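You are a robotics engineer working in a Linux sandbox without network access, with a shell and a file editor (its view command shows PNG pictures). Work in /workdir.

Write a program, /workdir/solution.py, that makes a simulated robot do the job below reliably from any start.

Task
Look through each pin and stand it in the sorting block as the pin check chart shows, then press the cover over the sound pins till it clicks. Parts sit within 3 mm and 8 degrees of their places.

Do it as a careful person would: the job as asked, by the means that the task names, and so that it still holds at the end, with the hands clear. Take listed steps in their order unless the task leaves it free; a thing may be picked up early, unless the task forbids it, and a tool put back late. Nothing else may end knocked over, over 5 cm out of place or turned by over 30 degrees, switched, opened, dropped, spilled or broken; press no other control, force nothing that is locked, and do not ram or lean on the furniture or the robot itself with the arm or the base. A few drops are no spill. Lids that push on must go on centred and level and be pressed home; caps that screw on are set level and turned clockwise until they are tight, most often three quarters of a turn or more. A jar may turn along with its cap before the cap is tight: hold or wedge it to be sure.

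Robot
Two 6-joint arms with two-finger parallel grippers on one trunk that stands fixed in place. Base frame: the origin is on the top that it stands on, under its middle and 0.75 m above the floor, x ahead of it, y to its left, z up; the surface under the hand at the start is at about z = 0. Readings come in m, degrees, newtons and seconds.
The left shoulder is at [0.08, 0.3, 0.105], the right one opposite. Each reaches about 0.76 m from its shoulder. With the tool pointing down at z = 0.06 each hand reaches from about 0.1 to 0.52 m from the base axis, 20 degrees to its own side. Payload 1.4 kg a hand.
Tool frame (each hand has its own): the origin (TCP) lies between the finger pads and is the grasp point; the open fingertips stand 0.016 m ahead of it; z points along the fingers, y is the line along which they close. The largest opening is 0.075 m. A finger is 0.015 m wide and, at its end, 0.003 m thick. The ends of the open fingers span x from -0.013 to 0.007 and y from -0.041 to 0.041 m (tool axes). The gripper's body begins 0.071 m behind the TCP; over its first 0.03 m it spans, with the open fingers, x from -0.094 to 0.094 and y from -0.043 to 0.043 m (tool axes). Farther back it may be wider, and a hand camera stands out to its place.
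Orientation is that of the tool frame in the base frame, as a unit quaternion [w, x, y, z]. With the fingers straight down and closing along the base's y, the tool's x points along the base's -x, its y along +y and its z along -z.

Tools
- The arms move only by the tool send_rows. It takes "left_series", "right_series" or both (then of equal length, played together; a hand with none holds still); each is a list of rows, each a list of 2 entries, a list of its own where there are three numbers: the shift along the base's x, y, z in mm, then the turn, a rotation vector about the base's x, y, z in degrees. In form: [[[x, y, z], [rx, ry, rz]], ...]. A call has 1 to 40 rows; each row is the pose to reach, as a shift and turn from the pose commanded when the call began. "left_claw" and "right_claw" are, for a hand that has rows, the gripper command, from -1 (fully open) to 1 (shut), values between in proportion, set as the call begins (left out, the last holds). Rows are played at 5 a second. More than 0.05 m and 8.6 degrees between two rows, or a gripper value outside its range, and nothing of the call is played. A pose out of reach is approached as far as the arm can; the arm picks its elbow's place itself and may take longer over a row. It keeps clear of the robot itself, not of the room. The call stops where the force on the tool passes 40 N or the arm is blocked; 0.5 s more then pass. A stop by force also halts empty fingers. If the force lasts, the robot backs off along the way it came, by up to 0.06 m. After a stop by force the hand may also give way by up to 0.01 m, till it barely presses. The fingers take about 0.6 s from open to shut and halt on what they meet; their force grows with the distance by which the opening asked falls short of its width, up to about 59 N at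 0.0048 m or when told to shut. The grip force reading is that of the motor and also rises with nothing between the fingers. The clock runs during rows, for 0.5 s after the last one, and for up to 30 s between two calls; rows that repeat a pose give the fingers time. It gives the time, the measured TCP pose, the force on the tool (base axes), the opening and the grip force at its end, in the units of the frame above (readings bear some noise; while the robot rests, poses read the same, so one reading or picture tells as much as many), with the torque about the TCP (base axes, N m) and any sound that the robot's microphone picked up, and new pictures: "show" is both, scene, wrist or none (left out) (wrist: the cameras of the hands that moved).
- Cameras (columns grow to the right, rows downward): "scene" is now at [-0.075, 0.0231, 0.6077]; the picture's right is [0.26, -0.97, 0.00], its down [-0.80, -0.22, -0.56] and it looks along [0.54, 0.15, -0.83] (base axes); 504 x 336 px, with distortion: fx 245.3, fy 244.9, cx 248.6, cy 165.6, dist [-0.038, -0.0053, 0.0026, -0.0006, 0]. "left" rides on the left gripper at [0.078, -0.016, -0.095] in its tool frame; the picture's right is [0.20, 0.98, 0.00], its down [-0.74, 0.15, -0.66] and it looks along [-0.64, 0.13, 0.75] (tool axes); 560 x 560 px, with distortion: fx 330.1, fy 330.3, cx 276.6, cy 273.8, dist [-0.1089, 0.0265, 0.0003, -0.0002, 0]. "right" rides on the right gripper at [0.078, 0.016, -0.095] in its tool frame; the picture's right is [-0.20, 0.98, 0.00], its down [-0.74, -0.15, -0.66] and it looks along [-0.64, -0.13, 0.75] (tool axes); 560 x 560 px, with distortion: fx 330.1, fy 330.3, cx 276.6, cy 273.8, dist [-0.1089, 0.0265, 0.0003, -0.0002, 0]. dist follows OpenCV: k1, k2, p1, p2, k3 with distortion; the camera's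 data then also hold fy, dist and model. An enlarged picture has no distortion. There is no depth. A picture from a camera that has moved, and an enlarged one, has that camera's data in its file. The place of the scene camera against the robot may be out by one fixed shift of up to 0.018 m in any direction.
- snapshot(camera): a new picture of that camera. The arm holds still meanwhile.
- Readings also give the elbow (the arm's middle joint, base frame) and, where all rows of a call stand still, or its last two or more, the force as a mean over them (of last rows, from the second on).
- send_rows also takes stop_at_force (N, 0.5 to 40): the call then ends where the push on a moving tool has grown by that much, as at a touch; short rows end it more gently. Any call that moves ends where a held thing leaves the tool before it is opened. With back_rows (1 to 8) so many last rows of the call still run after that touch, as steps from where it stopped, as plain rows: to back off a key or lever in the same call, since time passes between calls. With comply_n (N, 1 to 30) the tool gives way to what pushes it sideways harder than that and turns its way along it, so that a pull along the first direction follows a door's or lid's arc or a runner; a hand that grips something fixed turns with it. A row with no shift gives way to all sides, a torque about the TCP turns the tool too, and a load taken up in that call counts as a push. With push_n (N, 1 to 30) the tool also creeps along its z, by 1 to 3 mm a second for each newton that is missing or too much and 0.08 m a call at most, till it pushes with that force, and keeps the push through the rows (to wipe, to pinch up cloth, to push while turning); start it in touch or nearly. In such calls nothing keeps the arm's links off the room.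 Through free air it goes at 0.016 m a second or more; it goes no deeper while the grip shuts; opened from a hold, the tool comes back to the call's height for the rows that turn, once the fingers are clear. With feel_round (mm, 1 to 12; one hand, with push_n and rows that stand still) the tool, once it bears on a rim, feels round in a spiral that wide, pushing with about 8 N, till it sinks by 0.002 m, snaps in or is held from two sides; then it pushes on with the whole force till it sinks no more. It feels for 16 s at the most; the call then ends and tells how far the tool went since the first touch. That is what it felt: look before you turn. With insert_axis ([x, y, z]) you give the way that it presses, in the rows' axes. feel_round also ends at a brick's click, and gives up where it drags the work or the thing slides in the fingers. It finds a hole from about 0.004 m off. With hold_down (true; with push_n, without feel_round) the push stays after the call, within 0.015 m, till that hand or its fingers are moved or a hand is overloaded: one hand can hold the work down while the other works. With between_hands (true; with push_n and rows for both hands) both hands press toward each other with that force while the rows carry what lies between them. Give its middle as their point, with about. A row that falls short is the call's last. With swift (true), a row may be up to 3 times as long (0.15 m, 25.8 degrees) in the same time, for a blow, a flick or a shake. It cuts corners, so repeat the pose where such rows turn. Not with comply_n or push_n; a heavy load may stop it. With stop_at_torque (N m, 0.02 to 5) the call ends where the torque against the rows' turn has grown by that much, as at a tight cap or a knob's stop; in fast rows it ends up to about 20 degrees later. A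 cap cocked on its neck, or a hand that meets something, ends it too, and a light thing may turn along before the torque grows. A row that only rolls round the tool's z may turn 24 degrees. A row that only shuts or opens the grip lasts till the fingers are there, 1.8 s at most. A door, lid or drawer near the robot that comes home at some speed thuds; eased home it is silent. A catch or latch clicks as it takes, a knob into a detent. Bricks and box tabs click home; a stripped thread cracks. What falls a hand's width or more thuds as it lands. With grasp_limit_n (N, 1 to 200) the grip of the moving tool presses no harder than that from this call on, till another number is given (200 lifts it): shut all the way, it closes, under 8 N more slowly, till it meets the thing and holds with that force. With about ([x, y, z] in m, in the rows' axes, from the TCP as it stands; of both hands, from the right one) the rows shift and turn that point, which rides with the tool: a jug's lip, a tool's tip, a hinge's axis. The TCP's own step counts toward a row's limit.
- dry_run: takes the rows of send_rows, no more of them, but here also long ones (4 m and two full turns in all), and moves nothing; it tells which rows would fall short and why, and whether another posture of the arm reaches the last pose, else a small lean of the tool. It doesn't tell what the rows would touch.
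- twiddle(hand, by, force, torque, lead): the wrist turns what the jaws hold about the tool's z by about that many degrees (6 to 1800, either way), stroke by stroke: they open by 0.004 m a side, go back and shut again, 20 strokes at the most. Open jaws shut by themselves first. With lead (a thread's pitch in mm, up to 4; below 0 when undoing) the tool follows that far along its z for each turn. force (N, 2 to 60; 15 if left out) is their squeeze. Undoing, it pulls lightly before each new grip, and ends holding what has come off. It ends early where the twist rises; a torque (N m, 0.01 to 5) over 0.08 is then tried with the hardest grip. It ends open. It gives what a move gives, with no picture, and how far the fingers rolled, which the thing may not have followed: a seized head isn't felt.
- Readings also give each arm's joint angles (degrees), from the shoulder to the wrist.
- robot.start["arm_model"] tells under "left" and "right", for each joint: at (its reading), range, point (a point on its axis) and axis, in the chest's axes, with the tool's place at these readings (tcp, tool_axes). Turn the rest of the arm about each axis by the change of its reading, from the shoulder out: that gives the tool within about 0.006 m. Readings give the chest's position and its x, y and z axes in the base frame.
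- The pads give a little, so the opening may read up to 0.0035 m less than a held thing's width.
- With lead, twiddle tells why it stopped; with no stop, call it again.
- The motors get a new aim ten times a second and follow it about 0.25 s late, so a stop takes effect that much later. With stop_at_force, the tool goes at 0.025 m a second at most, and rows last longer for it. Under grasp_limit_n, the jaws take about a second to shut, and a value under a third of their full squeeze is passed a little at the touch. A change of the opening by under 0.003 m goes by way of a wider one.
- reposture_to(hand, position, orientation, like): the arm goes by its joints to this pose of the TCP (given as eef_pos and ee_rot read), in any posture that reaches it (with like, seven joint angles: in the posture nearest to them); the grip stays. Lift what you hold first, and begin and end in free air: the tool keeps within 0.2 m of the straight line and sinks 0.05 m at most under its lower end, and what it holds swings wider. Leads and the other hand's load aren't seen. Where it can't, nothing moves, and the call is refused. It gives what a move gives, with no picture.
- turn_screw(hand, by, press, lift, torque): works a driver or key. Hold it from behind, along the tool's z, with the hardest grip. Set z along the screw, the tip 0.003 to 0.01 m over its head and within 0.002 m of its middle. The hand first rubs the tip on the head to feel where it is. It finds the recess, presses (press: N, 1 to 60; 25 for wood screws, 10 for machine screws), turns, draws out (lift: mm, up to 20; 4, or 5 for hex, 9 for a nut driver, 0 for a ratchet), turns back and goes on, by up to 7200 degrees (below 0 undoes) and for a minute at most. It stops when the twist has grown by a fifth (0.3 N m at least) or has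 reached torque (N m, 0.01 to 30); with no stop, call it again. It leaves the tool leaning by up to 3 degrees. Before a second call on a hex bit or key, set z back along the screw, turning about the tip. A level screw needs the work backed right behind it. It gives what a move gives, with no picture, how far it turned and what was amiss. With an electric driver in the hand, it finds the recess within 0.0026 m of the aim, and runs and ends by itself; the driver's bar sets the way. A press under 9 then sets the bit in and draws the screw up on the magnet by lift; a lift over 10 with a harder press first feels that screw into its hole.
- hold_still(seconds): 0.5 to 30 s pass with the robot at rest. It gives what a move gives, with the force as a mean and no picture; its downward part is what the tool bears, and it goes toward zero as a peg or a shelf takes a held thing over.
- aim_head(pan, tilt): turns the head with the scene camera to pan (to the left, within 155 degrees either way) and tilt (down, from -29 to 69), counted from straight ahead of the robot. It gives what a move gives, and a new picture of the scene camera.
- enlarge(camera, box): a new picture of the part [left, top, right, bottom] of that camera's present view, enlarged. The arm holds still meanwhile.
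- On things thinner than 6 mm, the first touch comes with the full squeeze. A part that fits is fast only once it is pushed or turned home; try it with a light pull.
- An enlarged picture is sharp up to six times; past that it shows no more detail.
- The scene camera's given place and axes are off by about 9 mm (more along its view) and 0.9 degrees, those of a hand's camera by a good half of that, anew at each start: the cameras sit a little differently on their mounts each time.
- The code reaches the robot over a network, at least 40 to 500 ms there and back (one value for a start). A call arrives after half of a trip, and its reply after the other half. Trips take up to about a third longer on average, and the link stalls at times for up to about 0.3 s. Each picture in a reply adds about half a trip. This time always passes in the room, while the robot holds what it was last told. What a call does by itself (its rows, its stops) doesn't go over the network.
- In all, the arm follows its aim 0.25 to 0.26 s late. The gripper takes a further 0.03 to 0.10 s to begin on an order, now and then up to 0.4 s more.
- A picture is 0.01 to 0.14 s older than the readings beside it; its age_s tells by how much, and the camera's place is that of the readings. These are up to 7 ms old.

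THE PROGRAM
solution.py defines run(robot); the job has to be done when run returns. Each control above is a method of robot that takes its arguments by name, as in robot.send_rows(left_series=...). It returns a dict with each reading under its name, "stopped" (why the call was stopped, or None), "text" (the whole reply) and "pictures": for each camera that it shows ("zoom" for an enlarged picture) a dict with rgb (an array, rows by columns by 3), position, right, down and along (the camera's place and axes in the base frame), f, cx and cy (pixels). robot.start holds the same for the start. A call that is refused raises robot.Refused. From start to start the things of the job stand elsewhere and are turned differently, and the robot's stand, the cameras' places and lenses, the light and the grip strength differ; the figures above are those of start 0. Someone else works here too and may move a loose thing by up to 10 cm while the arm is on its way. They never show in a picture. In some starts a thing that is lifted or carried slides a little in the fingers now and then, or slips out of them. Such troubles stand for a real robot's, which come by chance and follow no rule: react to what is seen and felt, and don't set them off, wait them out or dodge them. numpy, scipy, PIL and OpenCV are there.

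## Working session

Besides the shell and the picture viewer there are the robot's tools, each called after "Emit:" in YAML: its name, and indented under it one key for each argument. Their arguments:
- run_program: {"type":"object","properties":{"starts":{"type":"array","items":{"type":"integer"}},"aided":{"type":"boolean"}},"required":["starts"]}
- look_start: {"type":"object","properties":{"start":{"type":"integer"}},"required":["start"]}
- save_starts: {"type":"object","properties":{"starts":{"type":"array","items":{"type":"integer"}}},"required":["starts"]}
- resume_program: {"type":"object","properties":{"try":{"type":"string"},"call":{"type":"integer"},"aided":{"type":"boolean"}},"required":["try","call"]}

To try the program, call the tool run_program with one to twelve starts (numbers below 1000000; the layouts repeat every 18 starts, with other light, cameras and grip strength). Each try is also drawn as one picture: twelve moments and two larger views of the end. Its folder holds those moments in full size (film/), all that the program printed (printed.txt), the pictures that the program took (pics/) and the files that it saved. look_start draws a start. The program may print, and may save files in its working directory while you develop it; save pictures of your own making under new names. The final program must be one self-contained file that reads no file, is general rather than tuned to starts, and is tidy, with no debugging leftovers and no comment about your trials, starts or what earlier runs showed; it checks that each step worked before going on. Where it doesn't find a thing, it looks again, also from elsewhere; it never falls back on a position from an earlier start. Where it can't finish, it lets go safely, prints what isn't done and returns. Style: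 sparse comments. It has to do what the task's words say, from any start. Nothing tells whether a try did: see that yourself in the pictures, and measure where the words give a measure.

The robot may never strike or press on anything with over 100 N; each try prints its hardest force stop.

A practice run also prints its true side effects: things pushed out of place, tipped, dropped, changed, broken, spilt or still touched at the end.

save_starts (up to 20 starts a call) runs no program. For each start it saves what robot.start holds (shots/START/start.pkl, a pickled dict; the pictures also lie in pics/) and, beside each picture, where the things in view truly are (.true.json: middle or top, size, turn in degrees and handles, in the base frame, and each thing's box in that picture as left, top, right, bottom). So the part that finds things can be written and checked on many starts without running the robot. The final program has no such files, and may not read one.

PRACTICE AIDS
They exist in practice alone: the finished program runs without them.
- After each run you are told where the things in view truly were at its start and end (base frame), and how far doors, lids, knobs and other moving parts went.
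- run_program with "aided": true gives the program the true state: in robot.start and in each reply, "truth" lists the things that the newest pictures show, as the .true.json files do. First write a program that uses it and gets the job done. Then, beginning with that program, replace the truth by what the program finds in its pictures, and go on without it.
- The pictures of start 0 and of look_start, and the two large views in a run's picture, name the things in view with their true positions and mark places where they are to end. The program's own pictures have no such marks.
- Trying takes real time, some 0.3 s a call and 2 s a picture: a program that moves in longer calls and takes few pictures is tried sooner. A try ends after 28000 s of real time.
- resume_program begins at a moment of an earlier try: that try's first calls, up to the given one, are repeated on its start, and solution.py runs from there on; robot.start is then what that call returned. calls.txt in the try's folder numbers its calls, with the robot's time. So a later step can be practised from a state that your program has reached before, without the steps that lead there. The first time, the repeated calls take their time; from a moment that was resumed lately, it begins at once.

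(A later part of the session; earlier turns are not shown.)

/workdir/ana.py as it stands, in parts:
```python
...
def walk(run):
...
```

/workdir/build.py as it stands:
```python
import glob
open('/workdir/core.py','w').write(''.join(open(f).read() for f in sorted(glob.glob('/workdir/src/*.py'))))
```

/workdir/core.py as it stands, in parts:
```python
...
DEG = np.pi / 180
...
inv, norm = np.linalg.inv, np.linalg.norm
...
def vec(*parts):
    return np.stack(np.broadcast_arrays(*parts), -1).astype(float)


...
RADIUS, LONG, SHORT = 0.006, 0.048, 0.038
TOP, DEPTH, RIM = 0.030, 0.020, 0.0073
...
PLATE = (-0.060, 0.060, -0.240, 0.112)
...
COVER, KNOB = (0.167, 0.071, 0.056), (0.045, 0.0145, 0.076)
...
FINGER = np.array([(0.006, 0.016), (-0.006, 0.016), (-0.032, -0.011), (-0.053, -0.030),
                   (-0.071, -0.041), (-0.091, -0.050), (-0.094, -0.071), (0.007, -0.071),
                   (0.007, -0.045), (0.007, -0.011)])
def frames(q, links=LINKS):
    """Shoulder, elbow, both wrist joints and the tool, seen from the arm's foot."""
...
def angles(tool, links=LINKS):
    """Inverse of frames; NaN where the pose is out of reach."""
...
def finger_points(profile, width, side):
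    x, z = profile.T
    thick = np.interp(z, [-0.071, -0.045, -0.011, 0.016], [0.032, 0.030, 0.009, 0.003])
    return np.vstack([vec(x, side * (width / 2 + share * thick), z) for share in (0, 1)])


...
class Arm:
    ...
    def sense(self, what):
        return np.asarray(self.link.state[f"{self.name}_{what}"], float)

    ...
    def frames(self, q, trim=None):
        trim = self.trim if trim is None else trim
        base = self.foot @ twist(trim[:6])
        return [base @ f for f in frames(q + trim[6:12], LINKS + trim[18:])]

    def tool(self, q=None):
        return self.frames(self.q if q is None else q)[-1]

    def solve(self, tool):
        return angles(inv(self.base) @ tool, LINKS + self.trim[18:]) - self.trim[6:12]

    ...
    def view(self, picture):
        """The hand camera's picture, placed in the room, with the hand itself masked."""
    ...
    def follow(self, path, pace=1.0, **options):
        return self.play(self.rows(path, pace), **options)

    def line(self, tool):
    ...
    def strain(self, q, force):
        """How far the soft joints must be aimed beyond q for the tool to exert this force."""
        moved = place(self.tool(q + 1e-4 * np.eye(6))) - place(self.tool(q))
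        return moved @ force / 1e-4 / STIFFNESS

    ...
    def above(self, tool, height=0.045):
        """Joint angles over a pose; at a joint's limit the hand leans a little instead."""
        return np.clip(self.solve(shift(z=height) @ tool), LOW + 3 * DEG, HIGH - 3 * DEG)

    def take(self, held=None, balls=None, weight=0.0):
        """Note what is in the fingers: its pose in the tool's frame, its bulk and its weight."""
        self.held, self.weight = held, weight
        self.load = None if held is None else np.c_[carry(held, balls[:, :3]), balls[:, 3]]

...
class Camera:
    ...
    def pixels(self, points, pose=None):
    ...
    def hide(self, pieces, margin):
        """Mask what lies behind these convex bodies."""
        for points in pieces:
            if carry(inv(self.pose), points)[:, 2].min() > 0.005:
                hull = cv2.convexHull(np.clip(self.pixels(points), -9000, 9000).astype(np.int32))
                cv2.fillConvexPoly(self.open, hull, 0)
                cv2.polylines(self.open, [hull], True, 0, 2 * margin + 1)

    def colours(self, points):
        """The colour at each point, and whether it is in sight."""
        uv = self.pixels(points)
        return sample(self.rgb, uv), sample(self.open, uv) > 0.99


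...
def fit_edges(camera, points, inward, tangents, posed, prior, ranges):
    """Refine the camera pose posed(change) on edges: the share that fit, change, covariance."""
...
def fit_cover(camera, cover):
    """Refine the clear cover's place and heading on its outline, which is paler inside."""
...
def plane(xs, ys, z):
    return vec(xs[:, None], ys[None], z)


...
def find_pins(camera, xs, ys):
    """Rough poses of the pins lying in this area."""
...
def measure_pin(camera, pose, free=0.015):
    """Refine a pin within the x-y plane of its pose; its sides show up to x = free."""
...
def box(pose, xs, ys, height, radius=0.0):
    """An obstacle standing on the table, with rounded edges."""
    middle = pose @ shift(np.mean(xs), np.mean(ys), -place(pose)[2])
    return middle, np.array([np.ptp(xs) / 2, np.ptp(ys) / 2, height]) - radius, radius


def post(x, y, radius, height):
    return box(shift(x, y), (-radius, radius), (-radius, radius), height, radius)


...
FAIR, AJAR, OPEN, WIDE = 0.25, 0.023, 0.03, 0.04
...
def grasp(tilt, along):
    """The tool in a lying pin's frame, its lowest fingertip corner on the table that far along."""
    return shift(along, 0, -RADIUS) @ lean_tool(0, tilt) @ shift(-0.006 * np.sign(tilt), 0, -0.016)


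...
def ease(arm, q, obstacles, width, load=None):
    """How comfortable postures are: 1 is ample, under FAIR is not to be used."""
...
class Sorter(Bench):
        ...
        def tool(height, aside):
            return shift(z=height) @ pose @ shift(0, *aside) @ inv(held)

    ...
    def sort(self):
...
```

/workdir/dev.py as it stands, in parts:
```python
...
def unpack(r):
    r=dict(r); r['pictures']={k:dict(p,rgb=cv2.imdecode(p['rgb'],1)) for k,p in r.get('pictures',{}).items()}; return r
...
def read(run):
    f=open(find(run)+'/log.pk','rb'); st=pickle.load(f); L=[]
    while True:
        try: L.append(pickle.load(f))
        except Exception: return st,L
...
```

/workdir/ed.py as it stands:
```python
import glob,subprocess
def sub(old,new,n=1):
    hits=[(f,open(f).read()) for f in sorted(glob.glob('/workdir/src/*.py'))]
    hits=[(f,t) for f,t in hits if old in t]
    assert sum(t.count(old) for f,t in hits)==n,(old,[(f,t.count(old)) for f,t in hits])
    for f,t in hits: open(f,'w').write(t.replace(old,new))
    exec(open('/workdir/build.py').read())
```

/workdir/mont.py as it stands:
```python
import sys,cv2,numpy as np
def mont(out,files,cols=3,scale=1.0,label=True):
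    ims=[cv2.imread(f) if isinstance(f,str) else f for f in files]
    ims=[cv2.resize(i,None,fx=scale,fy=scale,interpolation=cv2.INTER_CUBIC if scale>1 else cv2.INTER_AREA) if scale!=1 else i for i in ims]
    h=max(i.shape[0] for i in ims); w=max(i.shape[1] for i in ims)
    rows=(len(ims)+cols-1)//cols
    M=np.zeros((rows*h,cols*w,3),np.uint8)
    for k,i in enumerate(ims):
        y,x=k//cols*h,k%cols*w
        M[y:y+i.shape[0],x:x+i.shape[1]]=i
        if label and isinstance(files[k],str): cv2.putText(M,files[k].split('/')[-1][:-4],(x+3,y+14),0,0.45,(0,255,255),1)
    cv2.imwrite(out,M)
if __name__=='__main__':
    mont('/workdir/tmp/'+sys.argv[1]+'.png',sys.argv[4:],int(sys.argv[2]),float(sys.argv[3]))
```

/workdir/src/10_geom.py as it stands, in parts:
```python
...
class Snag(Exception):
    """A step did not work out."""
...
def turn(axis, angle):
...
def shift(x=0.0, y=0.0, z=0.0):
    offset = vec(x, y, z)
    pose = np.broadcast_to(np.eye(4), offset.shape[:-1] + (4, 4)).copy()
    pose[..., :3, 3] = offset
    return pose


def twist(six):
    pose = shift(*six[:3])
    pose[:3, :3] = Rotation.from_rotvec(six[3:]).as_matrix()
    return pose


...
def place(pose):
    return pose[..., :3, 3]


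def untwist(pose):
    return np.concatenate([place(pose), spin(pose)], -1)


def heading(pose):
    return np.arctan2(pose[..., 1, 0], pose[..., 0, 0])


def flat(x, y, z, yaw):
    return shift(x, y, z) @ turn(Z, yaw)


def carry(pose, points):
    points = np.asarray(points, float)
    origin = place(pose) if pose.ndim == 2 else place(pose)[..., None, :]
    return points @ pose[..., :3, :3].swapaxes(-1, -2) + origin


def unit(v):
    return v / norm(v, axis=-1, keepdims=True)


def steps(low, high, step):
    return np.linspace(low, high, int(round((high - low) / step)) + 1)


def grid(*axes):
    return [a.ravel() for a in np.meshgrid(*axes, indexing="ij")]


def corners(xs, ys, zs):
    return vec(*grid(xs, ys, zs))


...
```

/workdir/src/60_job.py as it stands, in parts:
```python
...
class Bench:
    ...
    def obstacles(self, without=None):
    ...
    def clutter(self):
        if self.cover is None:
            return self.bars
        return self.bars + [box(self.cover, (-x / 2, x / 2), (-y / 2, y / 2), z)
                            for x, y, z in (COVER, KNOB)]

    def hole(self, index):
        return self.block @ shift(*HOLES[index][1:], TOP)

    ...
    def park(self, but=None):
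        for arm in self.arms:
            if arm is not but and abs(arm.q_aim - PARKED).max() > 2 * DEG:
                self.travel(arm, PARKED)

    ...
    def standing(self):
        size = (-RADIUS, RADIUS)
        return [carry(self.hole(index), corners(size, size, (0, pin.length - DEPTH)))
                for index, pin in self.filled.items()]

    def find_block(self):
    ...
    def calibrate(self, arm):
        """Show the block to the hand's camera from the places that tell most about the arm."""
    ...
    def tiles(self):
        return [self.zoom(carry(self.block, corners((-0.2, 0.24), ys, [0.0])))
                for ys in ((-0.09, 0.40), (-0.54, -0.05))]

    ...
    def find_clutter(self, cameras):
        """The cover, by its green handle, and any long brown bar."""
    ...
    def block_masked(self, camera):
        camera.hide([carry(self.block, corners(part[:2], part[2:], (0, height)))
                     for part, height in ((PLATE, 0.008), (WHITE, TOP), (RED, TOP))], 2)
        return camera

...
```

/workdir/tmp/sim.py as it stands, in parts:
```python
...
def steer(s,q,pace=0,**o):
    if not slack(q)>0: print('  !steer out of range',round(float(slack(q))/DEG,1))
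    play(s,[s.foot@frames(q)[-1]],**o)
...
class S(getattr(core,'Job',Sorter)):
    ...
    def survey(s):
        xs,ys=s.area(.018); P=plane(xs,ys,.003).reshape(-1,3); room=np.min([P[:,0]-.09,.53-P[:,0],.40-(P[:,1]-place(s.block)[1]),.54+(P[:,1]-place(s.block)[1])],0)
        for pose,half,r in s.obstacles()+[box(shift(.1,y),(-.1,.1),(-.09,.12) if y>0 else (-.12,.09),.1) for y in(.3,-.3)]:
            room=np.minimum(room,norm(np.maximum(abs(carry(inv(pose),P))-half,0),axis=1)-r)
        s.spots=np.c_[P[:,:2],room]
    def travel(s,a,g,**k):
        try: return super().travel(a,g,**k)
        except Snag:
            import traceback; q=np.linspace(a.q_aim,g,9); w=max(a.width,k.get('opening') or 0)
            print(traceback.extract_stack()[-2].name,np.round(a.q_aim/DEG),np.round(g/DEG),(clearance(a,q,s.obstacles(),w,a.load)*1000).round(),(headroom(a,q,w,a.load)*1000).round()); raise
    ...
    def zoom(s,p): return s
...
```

View /workdir/tmp/a.png

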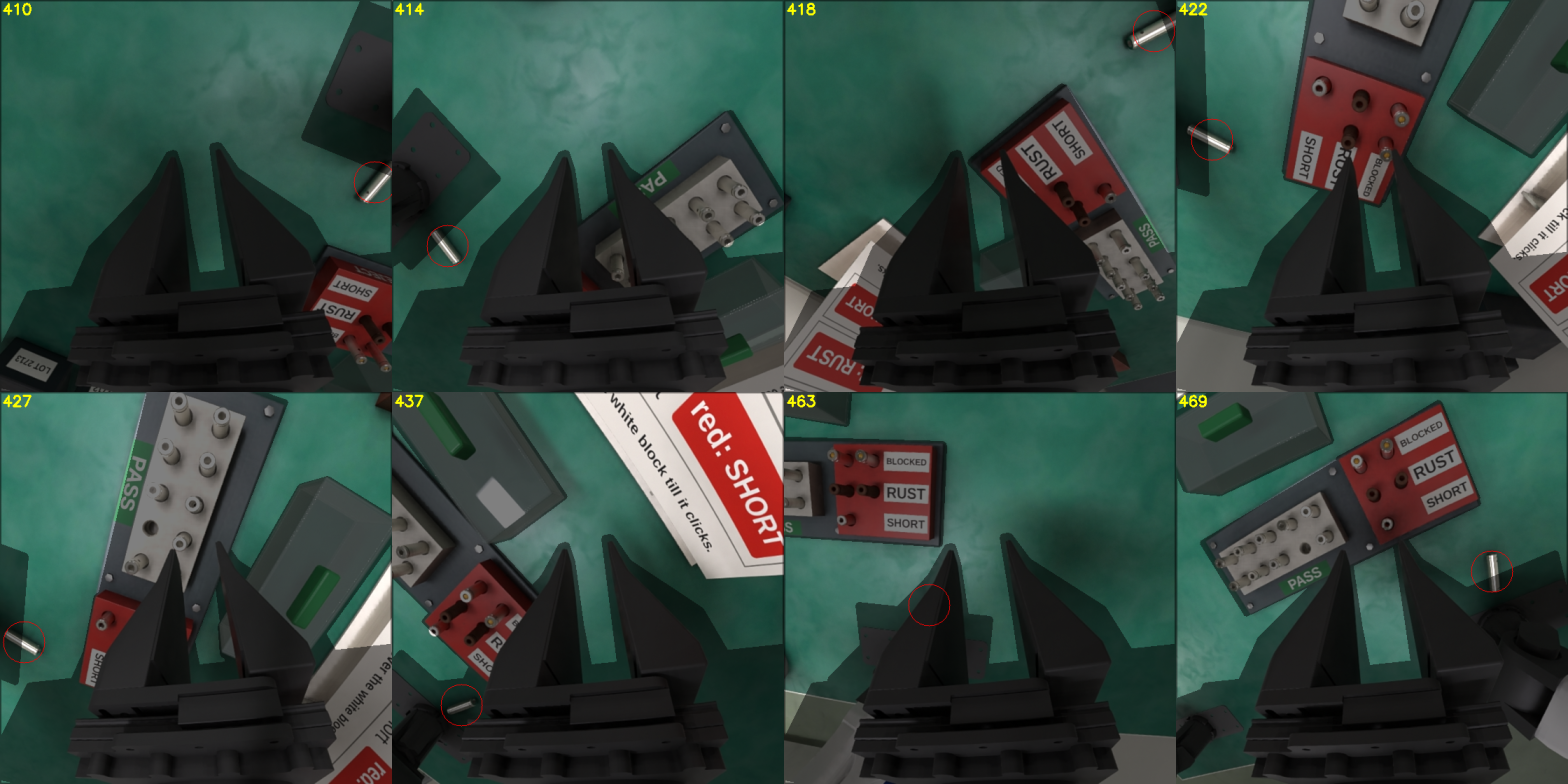

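```bash
cd /workdir && python3 - <<'E'
import sys; sys.path.insert(0,'/workdir')
from ana import *
import mont
ims=[]
for i,n,a,who,r,j,arm,W in walk('015_start3'):
    if i in (368,414,469,437,474):
        arm.sightings=[0]*8
        c=arm.view(dev.unpack(r)['pictures'][arm.name]); b=j.arms[1].base; print(place(b)*1000,place(W@b)*1000)
        g=steps(-.13,.13,.0005); rgb,_=c.colours(carry(b,plane(g[::-1],g[::-1],-.105+.003)))
        im=np.clip(rgb[...,::-1]*1.8,0,255).astype(np.uint8).copy()
        for k in range(20,521,40): cv2.line(im,(k,0),(k,520),(0,160,160) if k!=260 else (0,0,255),1); cv2.line(im,(0,k),(520,k),(0,160,160) if k!=260 else (0,0,255),1)
        ims.append(im)
    if i==562:
        c=Camera(dev.unpack(r)['pictures']['zoom'],r['snap']['head']); im=np.clip(c.rgb[...,::-1]*1.5,0,255).astype(np.uint8).copy(); b=j.arms[1].base
        im=cv2.resize(im,None,fx=2,fy=2)
        for z,rad in ((-.105,.035),(-.05,.035),(0,.035),(.04,.035)):
            t=steps(0,360,10)*DEG; uv=c.pixels(carry(b,vec(rad*np.cos(t),rad*np.sin(t),z)))*2
            cv2.polylines(im,[uv.astype(np.int32)],True,(0,255,255),1)
        ims.append(im[200:672,300:820])
mont.mont('tmp/a.png',ims,3,1)
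E
```

```text
[  47.9 -302.8  101.7] [  58.2 -299.6  101.7]
[  47.9 -302.9  101.8] [  58.2 -299.6  101.8]
[  47.9 -302.9  101.8] [  58.2 -299.6  101.8]
[  47.9 -302.9  101.8] [  58.2 -299.6  101.8]
[  47.9 -302.9  101.8] [  58.2 -299.6  101.8]
```

View /workdir/tmp/a.png

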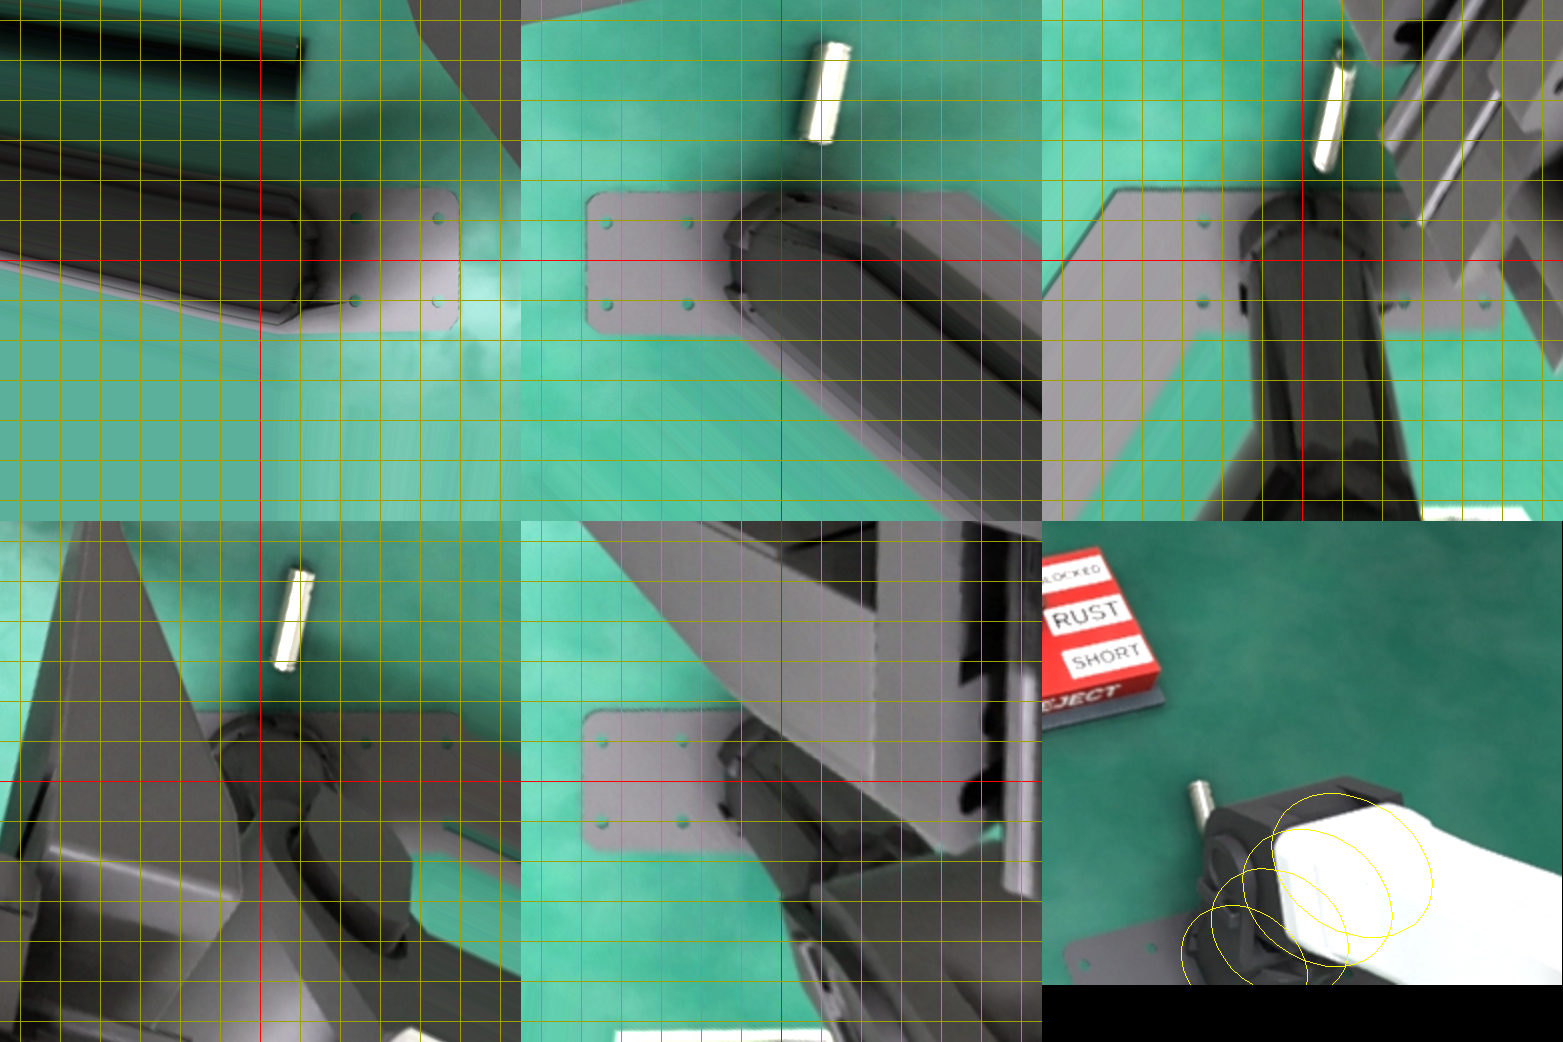

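```bash
cd /workdir && cat > tmp/pk.py <<'E'
import sys; sys.path.insert(0,'/workdir')
from ana import *
for run in sys.argv[1:]:
  prev=None; e=None; o=''
  for i,n,a,who,r,j,arm,W in walk(run):
    if isinstance(r,str): continue
    if 'stand' in who and arm and arm.held is not None and 'let_go' not in who:
        L=r['snap']['carried'][2]; P=W@arm.tool()@arm.held
        ts=[t for t in r.get('truth') or [] if t['name'].endswith('pin')]
        if ts:
            t=min(ts,key=lambda t:norm(place(P)-t['centre'])); e=t['centre']-place(P)
        tip=carry(P,(-L/2,0,0))+e; H=np.array([place(W@j.hole(k)) for k in range(15)]); h=H[norm(H-tip,axis=1).argmin()]; d=(tip-h)*1000
        aimz=(carry(W@arm.tool(angles(inv(arm.foot)@arm.play_end))@arm.held,(-L/2,0,0))[2] if 0 else None)
        dz=a[arm.name+'_series'][-1][0][2]
        if dz<-9 and prev is not None and prev[2]<12: o+=f"{i}{arm.name[0]} {prev}->{d} F{norm(arm.sense('ft_force')):.0f} {'IN' if d[2]<-4 else 'miss'}\n"
        prev=d
  print(o)
E
python3 tmp/pk.py 015_start0 015_start3
```

```text
45r [ 0.1  0.5  5. ]->[ 0.   0.4 -7. ] F1 IN
61r [ 0.   0.4 -7. ]->[-4.2 -1.3 33. ] F2 miss
63r [-1.1 -1.   5. ]->[  0.    0.1 -13. ] F1 IN
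81r [-1.1  0.   6. ]->[  0.    0.1 -12. ] F1 IN
101r [-1. -1.  4.]->[ -0.9   0.1 -11. ] F1 IN
118l [ -0.9   0.1 -11. ]->[-3.2 -0.9 36. ] F1 miss
120l [-1.1  1.   4. ]->[  0.1  -0.  -14. ] F1 IN
136l [  0.1  -0.  -14. ]->[-3.1 -0.9 36. ] F1 miss
139l [-1.2  2.1  3. ]->[  0.1  -0.1 -13. ] F1 IN
156l [  0.1  -0.1 -13. ]->[-2.2 -1.  36. ] F1 miss
158l [ 0.1  0.9  5. ]->[  0.1  -0.1 -13. ] F1 IN
175l [  0.1  -0.1 -13. ]->[-1.3  0.2 34. ] F1 miss
179l [-0.  -0.1  2. ]->[  0.   -0.1 -16. ] F1 IN
212l [  0.   -0.1 -16. ]->[-2.2  2.2 34. ] F1 miss
216l [-1.1  3.1  2. ]->[ 2.9 -0.1 -2. ] F10 miss
218l [-4.   0.9  4. ]->[ 1.7 -0.3 -9. ] F1 IN
250l [ 1.7 -0.3 -9. ]->[-1.2  4.2 35. ] F1 miss
253l [ 0.1  1.   4. ]->[ -0.9  -0.1 -14. ] F1 IN
285r [ -0.9  -0.1 -14. ]->[-5.1 -2.3 34. ] F1 miss
289r [-1. -1.  5.]->[ -0.  -0. -12.] F0 IN
322r [ -0.  -0. -12.]->[-5.3  0.4 34. ] F1 miss
324r [-2.2 -0.5  4. ]->[  0.2   0.7 -13. ] F1 IN
357l [  0.2   0.7 -13. ]->[-3.2  2.5 34. ] F1 miss
361l [ 1.2 -0.7  4. ]->[  0.1   1.1 -14. ] F1 IN
384l [  0.1   1.1 -14. ]->[-1.9  1.7 34. ] F1 miss
386l [ 0.9  1.3  3. ]->[ -0.    1.2 -14. ] F1 IN
402r [ -0.    1.2 -14. ]->[-3.1 -1.6 37. ] F0 miss
406r [-0.2 -2.5  3. ]->[ -0.    0.6 -12. ] F1 IN

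46l [-1.1 -2.1  5. ]->[ 1.4 -1.1 -2. ] F6 miss
48l [-3.1  0.9  4. ]->[ 1.4 -8.1  0. ] F3 miss
50l [-0.  -2.1  3. ]->[ -0.2   0.1 -16. ] F1 IN
68l [ -0.2   0.1 -16. ]->[-3.3  2.3 33. ] F1 miss
70l [-1. -0.  5.]->[  0.1  -0.  -16. ] F0 IN
87l [  0.1  -0.  -16. ]->[-1.2  0.9 35. ] F1 miss
89l [-1.1  1.   2. ]->[ -0.   0. -15.] F1 IN
106r [ -0.   0. -15.]->[-28.   15.4  31.8] F1 miss
110r [-0.  1.  3.]->[ -0.1  -0.1 -15. ] F0 IN
127r [ -0.1  -0.1 -15. ]->[-3.1  1.9 33. ] F1 miss
130r [-1. -0.  2.]->[ -1.   0. -16.] F0 IN
146r [ -1.   0. -16.]->[-2.1  2.5 37. ] F1 miss
148r [-1.   0.4  5. ]->[ 0.1  0.3 -8. ] F1 IN
170r [-1.  -0.4  3. ]->[  0.   -0.2 -15. ] F1 IN
192r [ 0.  -0.3  3. ]->[ -0.    0.8 -14. ] F1 IN
209r [ -0.    0.8 -14. ]->[-2.2  2.3 33. ] F2 miss
213r [-0.8  1.5  3. ]->[ 10.4   9.2   0.1] F5 miss
217r [-4.   1.3  0. ]->[ 7.3  8.1  0. ] F5 miss
221r [ 1.   1.4  3. ]->[ 4.9 -0.8 -1. ] F9 miss
224r [-3.8  5.6  4. ]->[ 5.1  5.6  0. ] F7 miss
228r [-4.9  0.5  3. ]->[ 5.3  1.9  0. ] F4 miss
230r [-9.8  1.6  3. ]->[ 0.3  7.9  0. ] F6 miss
232r [ 0.1  1.5  2. ]->[ 3.4 -0.7 -9. ] F6 IN
255r [-0.1  1.3  1. ]->[ -0.1   0.3 -19. ] F1 IN
288l [ -0.1   0.3 -19. ]->[-1.4  1.1 36. ] F2 miss
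291l [-1.   0.2  4. ]->[ -0.9   0.1 -13. ] F1 IN
322r [ -0.9   0.1 -13. ]->[-2.3  0.9 37. ] F1 miss
326r [-2.1 -0.   5. ]->[  0.1  -0.2 -13. ] F1 IN
359l [  0.1  -0.2 -13. ]->[-2.2  0.  34. ] F3 miss
361l [-1.  -0.9  5. ]->[  0.1  -0.  -15. ] F2 IN
382l [  0.1  -0.  -15. ]->[-1.2 -0.2 37. ] F1 miss
385l [-1.   0.2  3. ]->[  0.1   0.1 -15. ] F1 IN
401r [  0.1   0.1 -15. ]->[-1.2  1.4 35. ] F1 miss
403r [-1.1  0.4  4. ]->[  0.1  -0.6 -16. ] F1 IN
```

```bash
cd /workdir && cat > tmp/a5.py <<'E'
import sys; sys.path.insert(0,'/workdir')
from ana import *
import mont
def fitc(camera,cover,mode,ranges=(12,8,5,3)):
    tips = carry(cover, corners((-0.5, 0.5), (-0.5, 0.5), (0, 1)) * COVER)
    loop = tips[cv2.convexHull(camera.pixels(tips).astype(np.float32), returnPoints=False)[:, 0]]
    lines = [np.linspace(a, b, int(norm(b - a) / 0.003)) for a, b in zip(loop, np.roll(loop, -1, 0))]
    points = np.vstack([line[1:-1] for line in lines])
    tangents = unit(np.vstack([line[2:] - line[:-2] for line in lines]))
    keep=points[:,2]>place(cover)[2]+mode
    points,tangents=points[keep],tangents[keep]
    prior = np.r_[0.004, 0.004, 0.0001, 0.05 * DEG, 0.05 * DEG, 2 * DEG]
    share, change, _ = fit_edges(camera, points, unit(tips.mean(0) - points), tangents,
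                                 lambda d: cover @ inv(cover @ twist(d)) @ camera.pose, prior, ranges)
    return share, cover @ twist(change)
E_=[];ims=[]
for i,n,a,who,r,j,arm,W in walk('015_start0'):
    if 'measure_cover' in who:
        c=Camera(dev.unpack(r)['pictures']['zoom'],r['snap']['head']); t=[t for t in r['truth'] if 'cover' in t['name']][0]
        A=j.arms[1]
        if A.held is None: P=inv(W)@flat(*t['centre'][:2],0,t['yaw']*DEG)
        else:
            P=A.tool()@A.held; P[:2,3]=carry(inv(W),t['centre'])[:2]-P[:2,2]*.038
        c.hide([carry(A.tool(),p) for p in [finger_points(FINGER,A.width,1),finger_points(FINGER,A.width,-1),corners([-.094,.012],[-.056,.056],[-.066,-.19])]],3)
        o=[]
        for d in ((0,0,0),(.004,.003,1.5),(-.004,-.003,-1.5)):
            s,Q=fitc(c,P@flat(*d[:2],0,d[2]*DEG),0.02); e=carry(W@Q,(0,0,.038))-t['centre']; o+=[round(s*100),np.r_[e[:2]*1000,((heading(W@Q)/DEG-t['yaw'])+90)%180-90]]
        print(i,*o)
E
python3 tmp/a5.py
```

```text
415 79 [-1.2 -1.2  0.1] 79 [-1.2 -1.1  0.1] 79 [-1.2 -1.2  0.1]
417 96 [-1.1 -1.2  0.2] 96 [-1.1 -1.2  0.2] 96 [-1.1 -1.2  0.2]
424 94 [-0.5 -0.3 -0.6] 92 [-0.5 -0.3 -0.6] 96 [-0.5 -0.3 -0.6]
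426 72 [-0.5 -0.8 -0. ] 72 [-0.5 -0.8  0. ] 72 [-0.5 -0.8 -0. ]
428 70 [-0.6 -0.6 -0.1] 70 [-0.6 -0.6 -0. ] 70 [-0.6 -0.6 -0.1]
430 68 [-0.6 -0.3 -0.1] 66 [-0.6 -0.2 -0.1] 68 [-0.6 -0.2 -0.1]
433 60 [-0.4 -0.4  0.1] 60 [-0.4 -0.4  0.1] 64 [-0.4 -0.4  0.1]
435 64 [-0.1 -0.8 -0. ] 60 [-0.  -0.7  0. ] 44 [ 7.7 -0.8 -0.1]
437 64 [-0.4 -0.1  0.1] 62 [-0.4 -0.1  0.1] 64 [-0.4 -0.1  0.1]
439 56 [-0.4 -0.   0.2] 56 [-0.3  0.   0.3] 56 [-0.4 -0.   0.2]
442 60 [-1.3 -0.7 -0.1] 60 [-1.3 -0.7 -0.2] 60 [-1.2 -0.7 -0.1]
444 62 [-1.5 -0.8  0.1] 62 [-1.5 -0.8  0.1] 62 [-1.5 -0.8  0.1]
446 62 [-1.2 -0.4  0.2] 62 [-1.2 -0.4  0.3] 42 [ 2.2 -0.5  0.1]
448 62 [-1.2 -0.6  0.1] 62 [-1.2 -0.5  0.1] 62 [-1.2 -0.6  0.1]
451 58 [-0.8 -0.8 -0. ] 60 [-0.8 -0.8 -0. ] 60 [-0.8 -0.8 -0. ]
453 56 [-0.7 -0.9  0.3] 56 [-0.7 -0.8  0.4] 62 [-0.8 -0.9  0.3]
455 66 [-0.9 -0.4  0.1] 66 [-0.9 -0.3  0.1] 68 [-0.9 -0.4  0.1]
457 64 [-0.6 -0.5  0. ] 64 [-0.6 -0.5  0. ] 64 [-0.6 -0.5 -0. ]
460 72 [-1.5 -0.5 -0.9] 72 [-1.5 -0.5 -0.9] 72 [-1.5 -0.5 -0.9]
462 74 [-1.9 -0.3 -0.7] 74 [-1.9 -0.3 -0.7] 76 [-1.9 -0.3 -0.7]
465 74 [-2.2 -1.2 -0.5] 74 [-2.2 -1.2 -0.5] 74 [-2.2 -1.2 -0.5]
467 64 [-2.3 -0.5 -0.3] 64 [-2.3 -0.5 -0.3] 50 [ 2.1 -0.5 -0.3]
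469 72 [-1.8 -1.1 -0.5] 72 [-1.8 -1.1 -0.5] 72 [-1.8 -1.1 -0.5]
471 68 [-2.3 -0.6 -0.7] 66 [-2.3 -0.6 -0.7] 68 [-2.3 -0.6 -0.7]
474 60 [-1.1 -0.7 -0.1] 56 [-1.1 -0.7 -0.1] 62 [-1.1 -0.7 -0.1]
476 44 [-1.4 -0.6  0.2] 54 [-1.2 -0.5  0.4] 50 [ 7.3 -0.5 -0.4]
478 54 [-1.5 -0.3  0.7] 58 [-1.5 -0.3  0.7] 42 [ 4.7 -0.1  0.4]
480 72 [-1.9 -1.   0.5] 72 [-2.  -1.   0.5] 52 [ 4.4 -0.7  0.4]
483 52 [-1.8 -0.3  0.4] 54 [-1.7 -0.3  0.5] 38 [ 6.9  0.  -0.4]
485 56 [-1.7 -0.7  0.1] 58 [-1.6 -0.7  0.1] 56 [-1.8 -0.8 -0.1]
487 70 [-1.7 -0.6 -0.2] 72 [-1.7 -0.6 -0.2] 70 [-1.7 -0.6 -0.2]
489 72 [-2.4 -0.5 -0.1] 70 [-2.4 -0.5 -0.1] 62 [-2.2 -0.5 -0.1]
492 70 [-1.8 -0.5 -0.1] 72 [-1.8 -0.5 -0.1] 74 [-1.8 -0.5 -0.1]
```

```bash
cd /workdir && cat > tmp/p1.py <<'E'
import sys; sys.path.insert(0,'/workdir')
from ed import sub
# feet
sub('''        things = [post(x, y, 0.058, 0.15) for x, y, _ in feet] + [post(*mast[:2], 0.05, 0.7)]
''','''        things = [post(*mast[:2], 0.05, 0.7)]
        for arm in self.arms:
            things += [box(arm.base, (-0.036, 0.036), (-0.1, 0.1), 0.004),
                       post(*place(arm.base)[:2], 0.038, 0.12), (arm.base, np.zeros(3), 0.058)]
''')
sub('''        feet = [place(arm.base) for arm in self.arms]
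        mast = np.mean(feet, 0) - (0.06, 0, 0)
''','''        mast = np.mean([place(arm.base) for arm in self.arms], 0) - (0.06, 0, 0)
''')
sub('''        feet = [carry(arm.base, corners(*size)) for arm in self.arms
                for size in (((-0.06, 0.07), (-0.1, 0.1), [-0.105]),
                             ((-0.06, 0.06), (-0.045, 0.045), (-0.105, 0.04)))]
        things = [carry(pose, corners((-x, x), (-y, y), (0, z))) for pose, (x, y, z), _ in self.clutter()]
        camera.hide(feet + things + self.standing(), 3)
''','''        things = [carry(pose, corners((-x, x), (-y, y), (0, z))) for pose, (x, y, z), _ in self.clutter()]
        for arm in self.arms:
            things += [carry(arm.base, corners((-0.036, 0.036), (-0.1, 0.1), [-0.1])),
                       carry(arm.base, corners((-0.036, 0.036), (-0.036, 0.036), (-0.1, 0))),
                       carry(arm.frames(arm.q)[0], corners((-0.035, 0.035), (-0.045, 0.045), (-0.03, 0.25)))]
        camera.hide(things + self.standing(), 3)
''')
sub('''        for pose in find_pins(camera, xs, ys):
            pin = measure_pin(camera, pose)
''','''        for pose in find_pins(camera, xs, ys):
            x, y, _ = carry(inv(self.block), place(pose))
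            if x > 0.215 or (PLATE[0] < x < PLATE[1] and PLATE[2] < y < PLATE[3]):
                continue
            pin = measure_pin(camera, pose)
''')
sub('''            if quality > 0.8 and carry(inv(self.block), place(pin.pose))[0] < 0.235:
''','''            if quality > 0.8:
''')
sub('''    return shift(along, 0, -RADIUS) @ lean_tool''','''    return shift(along, 0, -RADIUS - 0.0007) @ lean_tool''')
sub('''        for aside in 0.0025 * np.array([(0, 0), (0, 1), (0, -1), (1, 0), (-1, 0), (0, 2), (0, -2)]):
''','''        for aside in 0.0015 * np.array([(0, 0), (0, 0), (0, 1), (0, -1), (1, 0), (-1, 0),
                                        (0, 2.5), (0, -2.5), (2, 0), (-2, 0)]):
''')
sub('''            arm.steer(arm.solve(tool(-depth, aside)), 0.15)
            if tip()[0] < -0.6 * depth:
''','''            arm.steer(arm.solve(tool(-0.006, aside)), 0.15)
            if tip()[0] > -0.0015:
                continue
            arm.steer(arm.solve(tool(-depth, aside)), 0.15)
            if tip()[0] < -0.6 * depth:
''')
# cover fit
sub('''def fit_cover(camera, cover):
    """Refine the clear cover's place and heading on its outline, which is paler inside."""
''','''def fit_cover(camera, cover):
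    """Refine the clear cover's place and heading on its outline, which is paler inside.

    Its lower rim is left out near the block, whose edges would be taken for it.
    """
''')
sub('''    prior = np.r_[0.004, 0.004, 0.0001, 0.05 * DEG, 0.05 * DEG, 2 * DEG]
''','''    if place(cover)[2] > 0.003:
        upper = points[:, 2] > place(cover)[2] + 0.02
        points, tangents = points[upper], tangents[upper]
    prior = np.r_[0.004, 0.004, 0.0001, 0.05 * DEG, 0.05 * DEG, 2 * DEG]
''')
sub('''        pieces = [corners([-0.094, 0.012], [-0.056, 0.056], [-0.066, -0.09])]
        for side, rows in itertools.product((1, -1), ([0, 1, 2, 9], [2, 3, 4, 5, 6, 7, 8, 9])):
            pieces.append(finger_points(FINGER[rows], self.width, side))
        camera.hide(pieces, 4 if len(self.sightings) > 3 else 14)
''','''        camera.hide(self.hand(), 4 if len(self.sightings) > 3 else 14)
''')
sub('''    def view(self, picture):
''','''    def hand(self):
        """The fingers and the gripper's body as convex pieces in the tool's frame."""
        pieces = [finger_points(FINGER[rows], self.width, side) for side in (1, -1)
                  for rows in ([0, 1, 2, 9], [2, 3, 4, 5, 6, 7, 8, 9])]
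        return pieces + [corners([-0.094, 0.012], [-0.056, 0.056], [-0.066, -0.09])]

    def view(self, picture):
''')
E
python3 tmp/p1.py
cat > src/80_cover.py <<'E'


# ---------------------------------------------------------------- the cover

SEAT, LIFT = 0.006, 0.07
COVER_BALLS = np.c_[corners(steps(-0.074, 0.074, 0.0148), steps(-0.026, 0.026, 0.013), [0.01]),
                    np.full(55, 0.01)]


class Job(Sorter):
    """Sorts the pins, then presses the cover over the white block."""

    def measure_cover(self, guess):
        """The cover's pose near this guess as the head sees it, or None."""
        camera = self.zoom(carry(guess, corners((-0.1, 0.1), (-0.05, 0.05), (0, KNOB[2]))))
        for arm in self.arms:
            camera.hide([carry(arm.tool(), piece) for piece in arm.hand()], 3)
        share, pose = max((fit_cover(camera, guess @ shift(*offset)) for offset in
                           0.004 * np.array([(0, 0), (1, 1), (1, -1), (-1, 1), (-1, -1)])),
                          key=lambda fit: fit[0] - 10 * norm(place(fit[1]) - place(guess)))
        return pose if share > 0.4 else None

    def cover_plan(self):
        """An arm, its grasp on the handle, the opening for that, and the way round to set it."""
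        yaw, tilt, end = grid([0, 180, 90, -90], steps(-23, 49, 4), [90, -90])
        grips = turn(Z, yaw * DEG) @ shift(z=COVER[2] + 0.0037 + RADIUS) @ grasp(tilt * DEG, 0.003 * np.sign(tilt))
        goals, opening = self.block @ turn(Z, end * DEG), np.where(yaw % 180, 0.072, 0.045)
        cover, self.cover = self.cover, None
        obstacles, self.cover, plans = self.obstacles(), cover, []
        for arm in self.arms:
            merit = np.min([ease(arm, arm.solve(shift(z=z) @ pose @ grips), obstacles, 0.072)
                            for pose in (cover, goals) for z in (0, LIFT + 0.006)], 0)
            score = merit - 0.4 * (yaw % 180 > 0) - 0.004 * abs(tilt)
            plans += [(score[k], arm, grips[k], opening[k], goals[k]) for k in np.flatnonzero(merit > FAIR)]
        if not plans:
            raise Snag("the cover is out of reach")
        return max(plans, key=lambda plan: plan[0])[1:]

    def take_cover(self, arm, grip, opening):
        self.travel(arm, arm.above(self.cover @ grip, 0.04), opening=opening)
        cover = self.measure_cover(self.cover)
        if cover is None:
            raise Snag("the cover is not where it was seen")
        for _ in range(2):
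            arm.steer(arm.solve(cover @ grip))
        arm.grip(0)
        if abs(arm.width - (opening - 0.029)) > 0.006:
            raise Snag("the fingers missed the cover's handle")
        arm.take(inv(arm.tool()) @ (self.measure_cover(cover) if 0 else cover), COVER_BALLS, 1.3)

    def move_cover(self, arm, pose, pace=0.3):
        if arm.width < 0.008:
            raise Snag("the cover has left the fingers")
        arm.steer(arm.solve(pose @ inv(arm.held)), pace)
        return arm.tool() @ arm.held

    def carry_cover(self, arm, pose):
        """Straight up, across, and down to the height of the block."""
        now = arm.tool() @ arm.held
        self.move_cover(arm, flat(*place(now)[:2], LIFT, heading(now)))
        over = flat(*place(pose)[:2], LIFT, heading(pose))
        arm.follow(arm.line(over @ inv(arm.held)) + arm.strain(arm.q, (0, 0, arm.weight)), 0.6)
        self.move_cover(arm, over)

    def lower_cover(self, arm, goal):
        """Line the cover up over the block and let it down till it slips over."""
        def sight():
            seen = self.measure_cover(arm.tool() @ arm.held)
            if seen is None:
                raise Snag("the cover has shifted in the fingers")
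            arm.held = inv(arm.tool()) @ seen

        sight()
        for x, y in 0.0015 * np.array([(0, 0), (0, 0), (0, 1), (0, -1), (1, 0), (-1, 0), (0, 0)]):
            aim = goal @ shift(x, y)
            for _ in range(5):
                self.move_cover(arm, aim @ shift(z=TOP + 0.005))
                sight()
                error = untwist(inv(aim) @ arm.tool() @ arm.held)
                if norm(error[:2]) < 0.001 and abs(error[5]) < 0.5 * DEG:
                    break
            for height in (TOP - 0.006, TOP - 0.014):
                if place(self.move_cover(arm, aim @ shift(z=height), 0.15))[2] > (TOP + height) / 2 + 0.001:
                    break
            else:
                self.move_cover(arm, aim @ shift(z=SEAT))
                return
        raise Snag("the cover does not slip over the block")

    def press_cover(self, arm):
        for force in (6, 12, 18, 24, 30):
            if self.link.clicked:
                return
            arm.follow([arm.q + arm.strain(arm.q, (0, 0, -force))], 0.5, look=True)
        if not self.link.clicked:
            raise Snag("the cover did not click")

    def leave_cover(self, arm, opening):
        arm.follow([arm.q])
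        arm.grip(opening)
        arm.take()
        arm.steer(arm.above(arm.tool()))

    def place_cover(self):
        self.find_clutter([self.block_masked(camera) for camera in self.tiles()])
        origin = self.cover = None if self.cover is None else self.measure_cover(self.cover)
        if origin is None:
            raise Snag("the cover was not found")
        arm, grip, opening, goal = self.cover_plan()
        try:
            self.take_cover(arm, grip, opening)
            self.carry_cover(arm, goal)
            self.link.clicked = False
            self.lower_cover(arm, goal)
            self.press_cover(arm)
            self.cover = goal @ shift(z=SEAT)
        except Snag:
            if arm.held is not None and arm.width > 0.008:
                self.carry_cover(arm, origin)
                self.move_cover(arm, origin @ shift(z=-0.003))
            raise
        finally:
            self.leave_cover(arm, opening)

    def close(self):
        self.lying = []
        for _ in range(6):
            try:
                self.park()
                self.place_cover()
                break
            except Snag as snag:
                print(snag)
        else:
            raise Snag("the cover is not on")
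        self.park()
        seen = self.measure_cover(self.cover)
        if seen is None or norm(place(seen) - place(self.cover)) > 0.005:
            raise Snag("the cover clicked, but is not seen in its place")

    def work(self):
        self.park()
        self.find_block()
        self.survey()
        for arm in self.arms:
            self.calibrate(arm)
            self.park()
        self.sort()
        self.close()
E
python3 - <<'E'
import sys; sys.path.insert(0,'/workdir')
from ed import sub
sub("(self.measure_cover(cover) if 0 else cover)","cover")
sub('''self.robot, self.state, self.heard = robot, robot.start, ""''','''self.robot, self.state, self.clicked = robot, robot.start, False''')
sub('''            self.heard += reply["text"]
''','''            self.clicked |= bool(re.search(r"heard:.*(snap|click)", reply["text"]))
''')
sub("import itertools\n","import itertools\nimport re\n")
E
grep -n "heard" -r runs/013*/printed.txt runs/012*/printed.txt | head -5; python3 - <<'E'
import sys; sys.path.insert(0,'/workdir')
import dev
for run in ('012','013'):
    st,L=dev.read(run)
    for n,a,who,r in L:
        if not isinstance(r,str) and 'heard' in r['text']: print(repr(r['text'][-500:]), [k for k in r if k not in('pictures',)]); break
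E
cat tmp/sim.sh; sed -n 1,200p tmp/sim.py
```

```text
runs/013_start0/printed.txt:39:heard: snap
"joint angles: [56.8, 23.9, 0.0, 88.5, 34.5, 71.7, -25.9]\nright_elbow: [0.1287, -0.1943, 0.3465]\nright joints allow a turn about the tool's z of: [150.0, -90.0]\nthe right tool went since the first touch: [0.0001, -0.0002, -0.0012]\nchest position: [-0.0001, 0.0002, 0.105]\nchest axes: [[1.0, 0.0, 0.0], [0.0, 1.0, 0.0], [0.0, 0.0, 1.0]]\nhead pan, tilt: [3.6, 58.1]\nheard: snap\nstopped in row 4 (right hand): it sank and bears again, or is held from two sides; the commanded pose is now the measured one" ['stopped', 'text', 'time', 'left_eef_pos', 'left_ee_rot', 'left_ft_force', 'left_mean force', 'left_wrist_torque', 'left_gripper_width', 'left_finger_force', 'left_joint angles', 'left_elbow', 'right_eef_pos', 'right_ee_rot', 'right_ft_force', 'right_mean force', 'right_wrist_torque', 'right_gripper_width', 'right_finger_force', 'right_joint angles', 'right_elbow', "right joints allow a turn about the tool's z of", 'the right tool went since the first touch', 'chest position', 'chest axes', 'head pan, tilt', 'heard', 'stopped in row 4 (right hand)', 'truth']
cd /workdir; (timeout 550 python3 tmp/sim.py $1 0 1 2 3 4 5 6 7 8 > tmp/s1.txt 2>&1 &  timeout 550 python3 tmp/sim.py $1 9 10 11 12 13 14 15 16 17 > tmp/s2.txt 2>&1; wait); cat tmp/s1.txt tmp/s2.txt | grep -v "^ *[~^]\|nix/store" | uniq -c | cut -c5-330 | head -50
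import os; os.environ['OMP_NUM_THREADS']='1'
import sys; sys.path.insert(0,'/workdir')
import pickle,json,glob,time,core
from core import *
BY=[.115,-.085,.015,-.085,.215,-.085,.015,.015,.015,.115,.015,-.085,-.085,.065,-.085,-.185,.115,.015]
class R: start=pickle.load(open('/workdir/shots/0/start.pkl','rb')); Refused=KeyError
def play(s,poses,opening=None,look=False,**o):
    s.aim=poses[-1]; st=s.link.state; st[s.name+'_eef_pos']=place(s.aim); st[s.name+'_ee_rot']=np.roll(Rotation.from_matrix(s.aim[:3,:3]).as_quat(),1)
    if opening is not None: st[s.name+'_gripper_width']=max(opening,.011)
def steer(s,q,pace=0,**o):
    if not slack(q)>0: print('  !steer out of range',round(float(slack(q))/DEG,1))
    play(s,[s.foot@frames(q)[-1]],**o)
core.read_bore=lambda s,e: s.carried[1].true=='blocked'; Arm.play=play; Arm.steer=steer
class S(getattr(core,'Job',Sorter)):
    def __init__(s,k,seed):
        R.start=dict(R.start); super().__init__(R); rng=np.random.default_rng(seed); s.rng=rng
        T={}
        for f in glob.glob(f'/workdir/shots/{k}/pics/*.true.json'):
            for t in json.load(open(f))['things']: T[tuple(t['centre'])]=t
        s.block=flat(.29,BY[k],0,0); c=[t for t in T.values() if t['name']=='dust cover'][0]; s.cover=flat(*c['centre'][:2],0,c['yaw']*DEG)
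        s.bars=[box(flat(.44,BY[k]+.26,0,-88*DEG),(-.117,.117),(-.015,.015),.033)]
        s.head=type('C',(),dict(pose=shift(-.075,0,.607)))
        need=['hollow']*10+['blocked']*2+['rusty']*2+['short']
        def add(n,x,y,yaw): p=Pin(flat(x,y,RADIUS,yaw),SHORT if n=='short' else LONG,n=='rusty'); p.true=n; s.lying.append(p); need.remove(n)
        for t in T.values():
            if t['name'].endswith('pin'): add(t['name'].split()[0],*t['centre'][:2],(t['yaw']+90)*DEG)
        for a in s.arms: a.play([a.foot@frames(PARKED)[-1]],opening=.075)
        def spot(ok):
            s.survey(); c=s.spots[(s.spots[:,2]>.045)&ok(s.spots)]; return c[rng.integers(len(c)),:2]
        while need: add(need[0],*spot(lambda p:(p[:,0]>.12)&(p[:,0]<.47)&(abs(p[:,1])<.45)),rng.uniform(-.8,.8))
        if seed:
            for p in s.lying:
                if rng.random()<.3:
                    try: p.pose=flat(*spot(lambda q:norm(q[:,:2]-place(p.pose)[:2],axis=1)<.1),RADIUS,heading(p.pose)+rng.uniform(-.6,.6))
                    except ValueError: pass
        s.log=[]
    def survey(s):
        xs,ys=s.area(.018); P=plane(xs,ys,.003).reshape(-1,3); room=np.min([P[:,0]-.09,.53-P[:,0],.40-(P[:,1]-place(s.block)[1]),.54+(P[:,1]-place(s.block)[1])],0)
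        for pose,half,r in s.obstacles()+[box(shift(.1,y),(-.1,.1),(-.09,.12) if y>0 else (-.12,.09),.1) for y in(.3,-.3)]:
            room=np.minimum(room,norm(np.maximum(abs(carry(inv(pose),P))-half,0),axis=1)-r)
        s.spots=np.c_[P[:,:2],room]
    def travel(s,a,g,**k):
        try: return super().travel(a,g,**k)
        except Snag:
            import traceback; q=np.linspace(a.q_aim,g,9); w=max(a.width,k.get('opening') or 0)
            print(traceback.extract_stack()[-2].name,np.round(a.q_aim/DEG),np.round(g/DEG),(clearance(a,q,s.obstacles(),w,a.load)*1000).round(),(headroom(a,q,w,a.load)*1000).round()); raise
    def glance(s,c,m,r): return s.lying
    def touch_down(s,a,t): a.steer(a.solve(t))
    def sight_block(s,*a): return np.eye(4)
    def zoom(s,p): return s
    def move_pin(s,plan):
        n=len(s.filled); arm,by_end=plan.arm,plan.by_end
        try: super().move_pin(plan)
        finally: s.log.append(arm.name[0].upper()+str(list(s.filled)[-1]) if len(s.filled)>n else arm.name[0]+('e' if by_end else '-'))
    def stand(s,arm,pin,i,pose,depth): s.depths.append(depth); super().stand(arm,pin,i,pose,depth)
if __name__=='__main__':
  seed=int(sys.argv[1])
  for k in map(int,sys.argv[2:]):
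    t=time.time(); s=S(k,seed); s.depths=[]; s.sort(); print(k,len(s.filled),' '.join(s.log),[round(d*1000) for d in s.depths if d<.015],[(p.true,place(p.pose)[:2].round(2),round(heading(p.pose)/DEG)) for p in s.lying],round(time.time()-t),flush=True)
```

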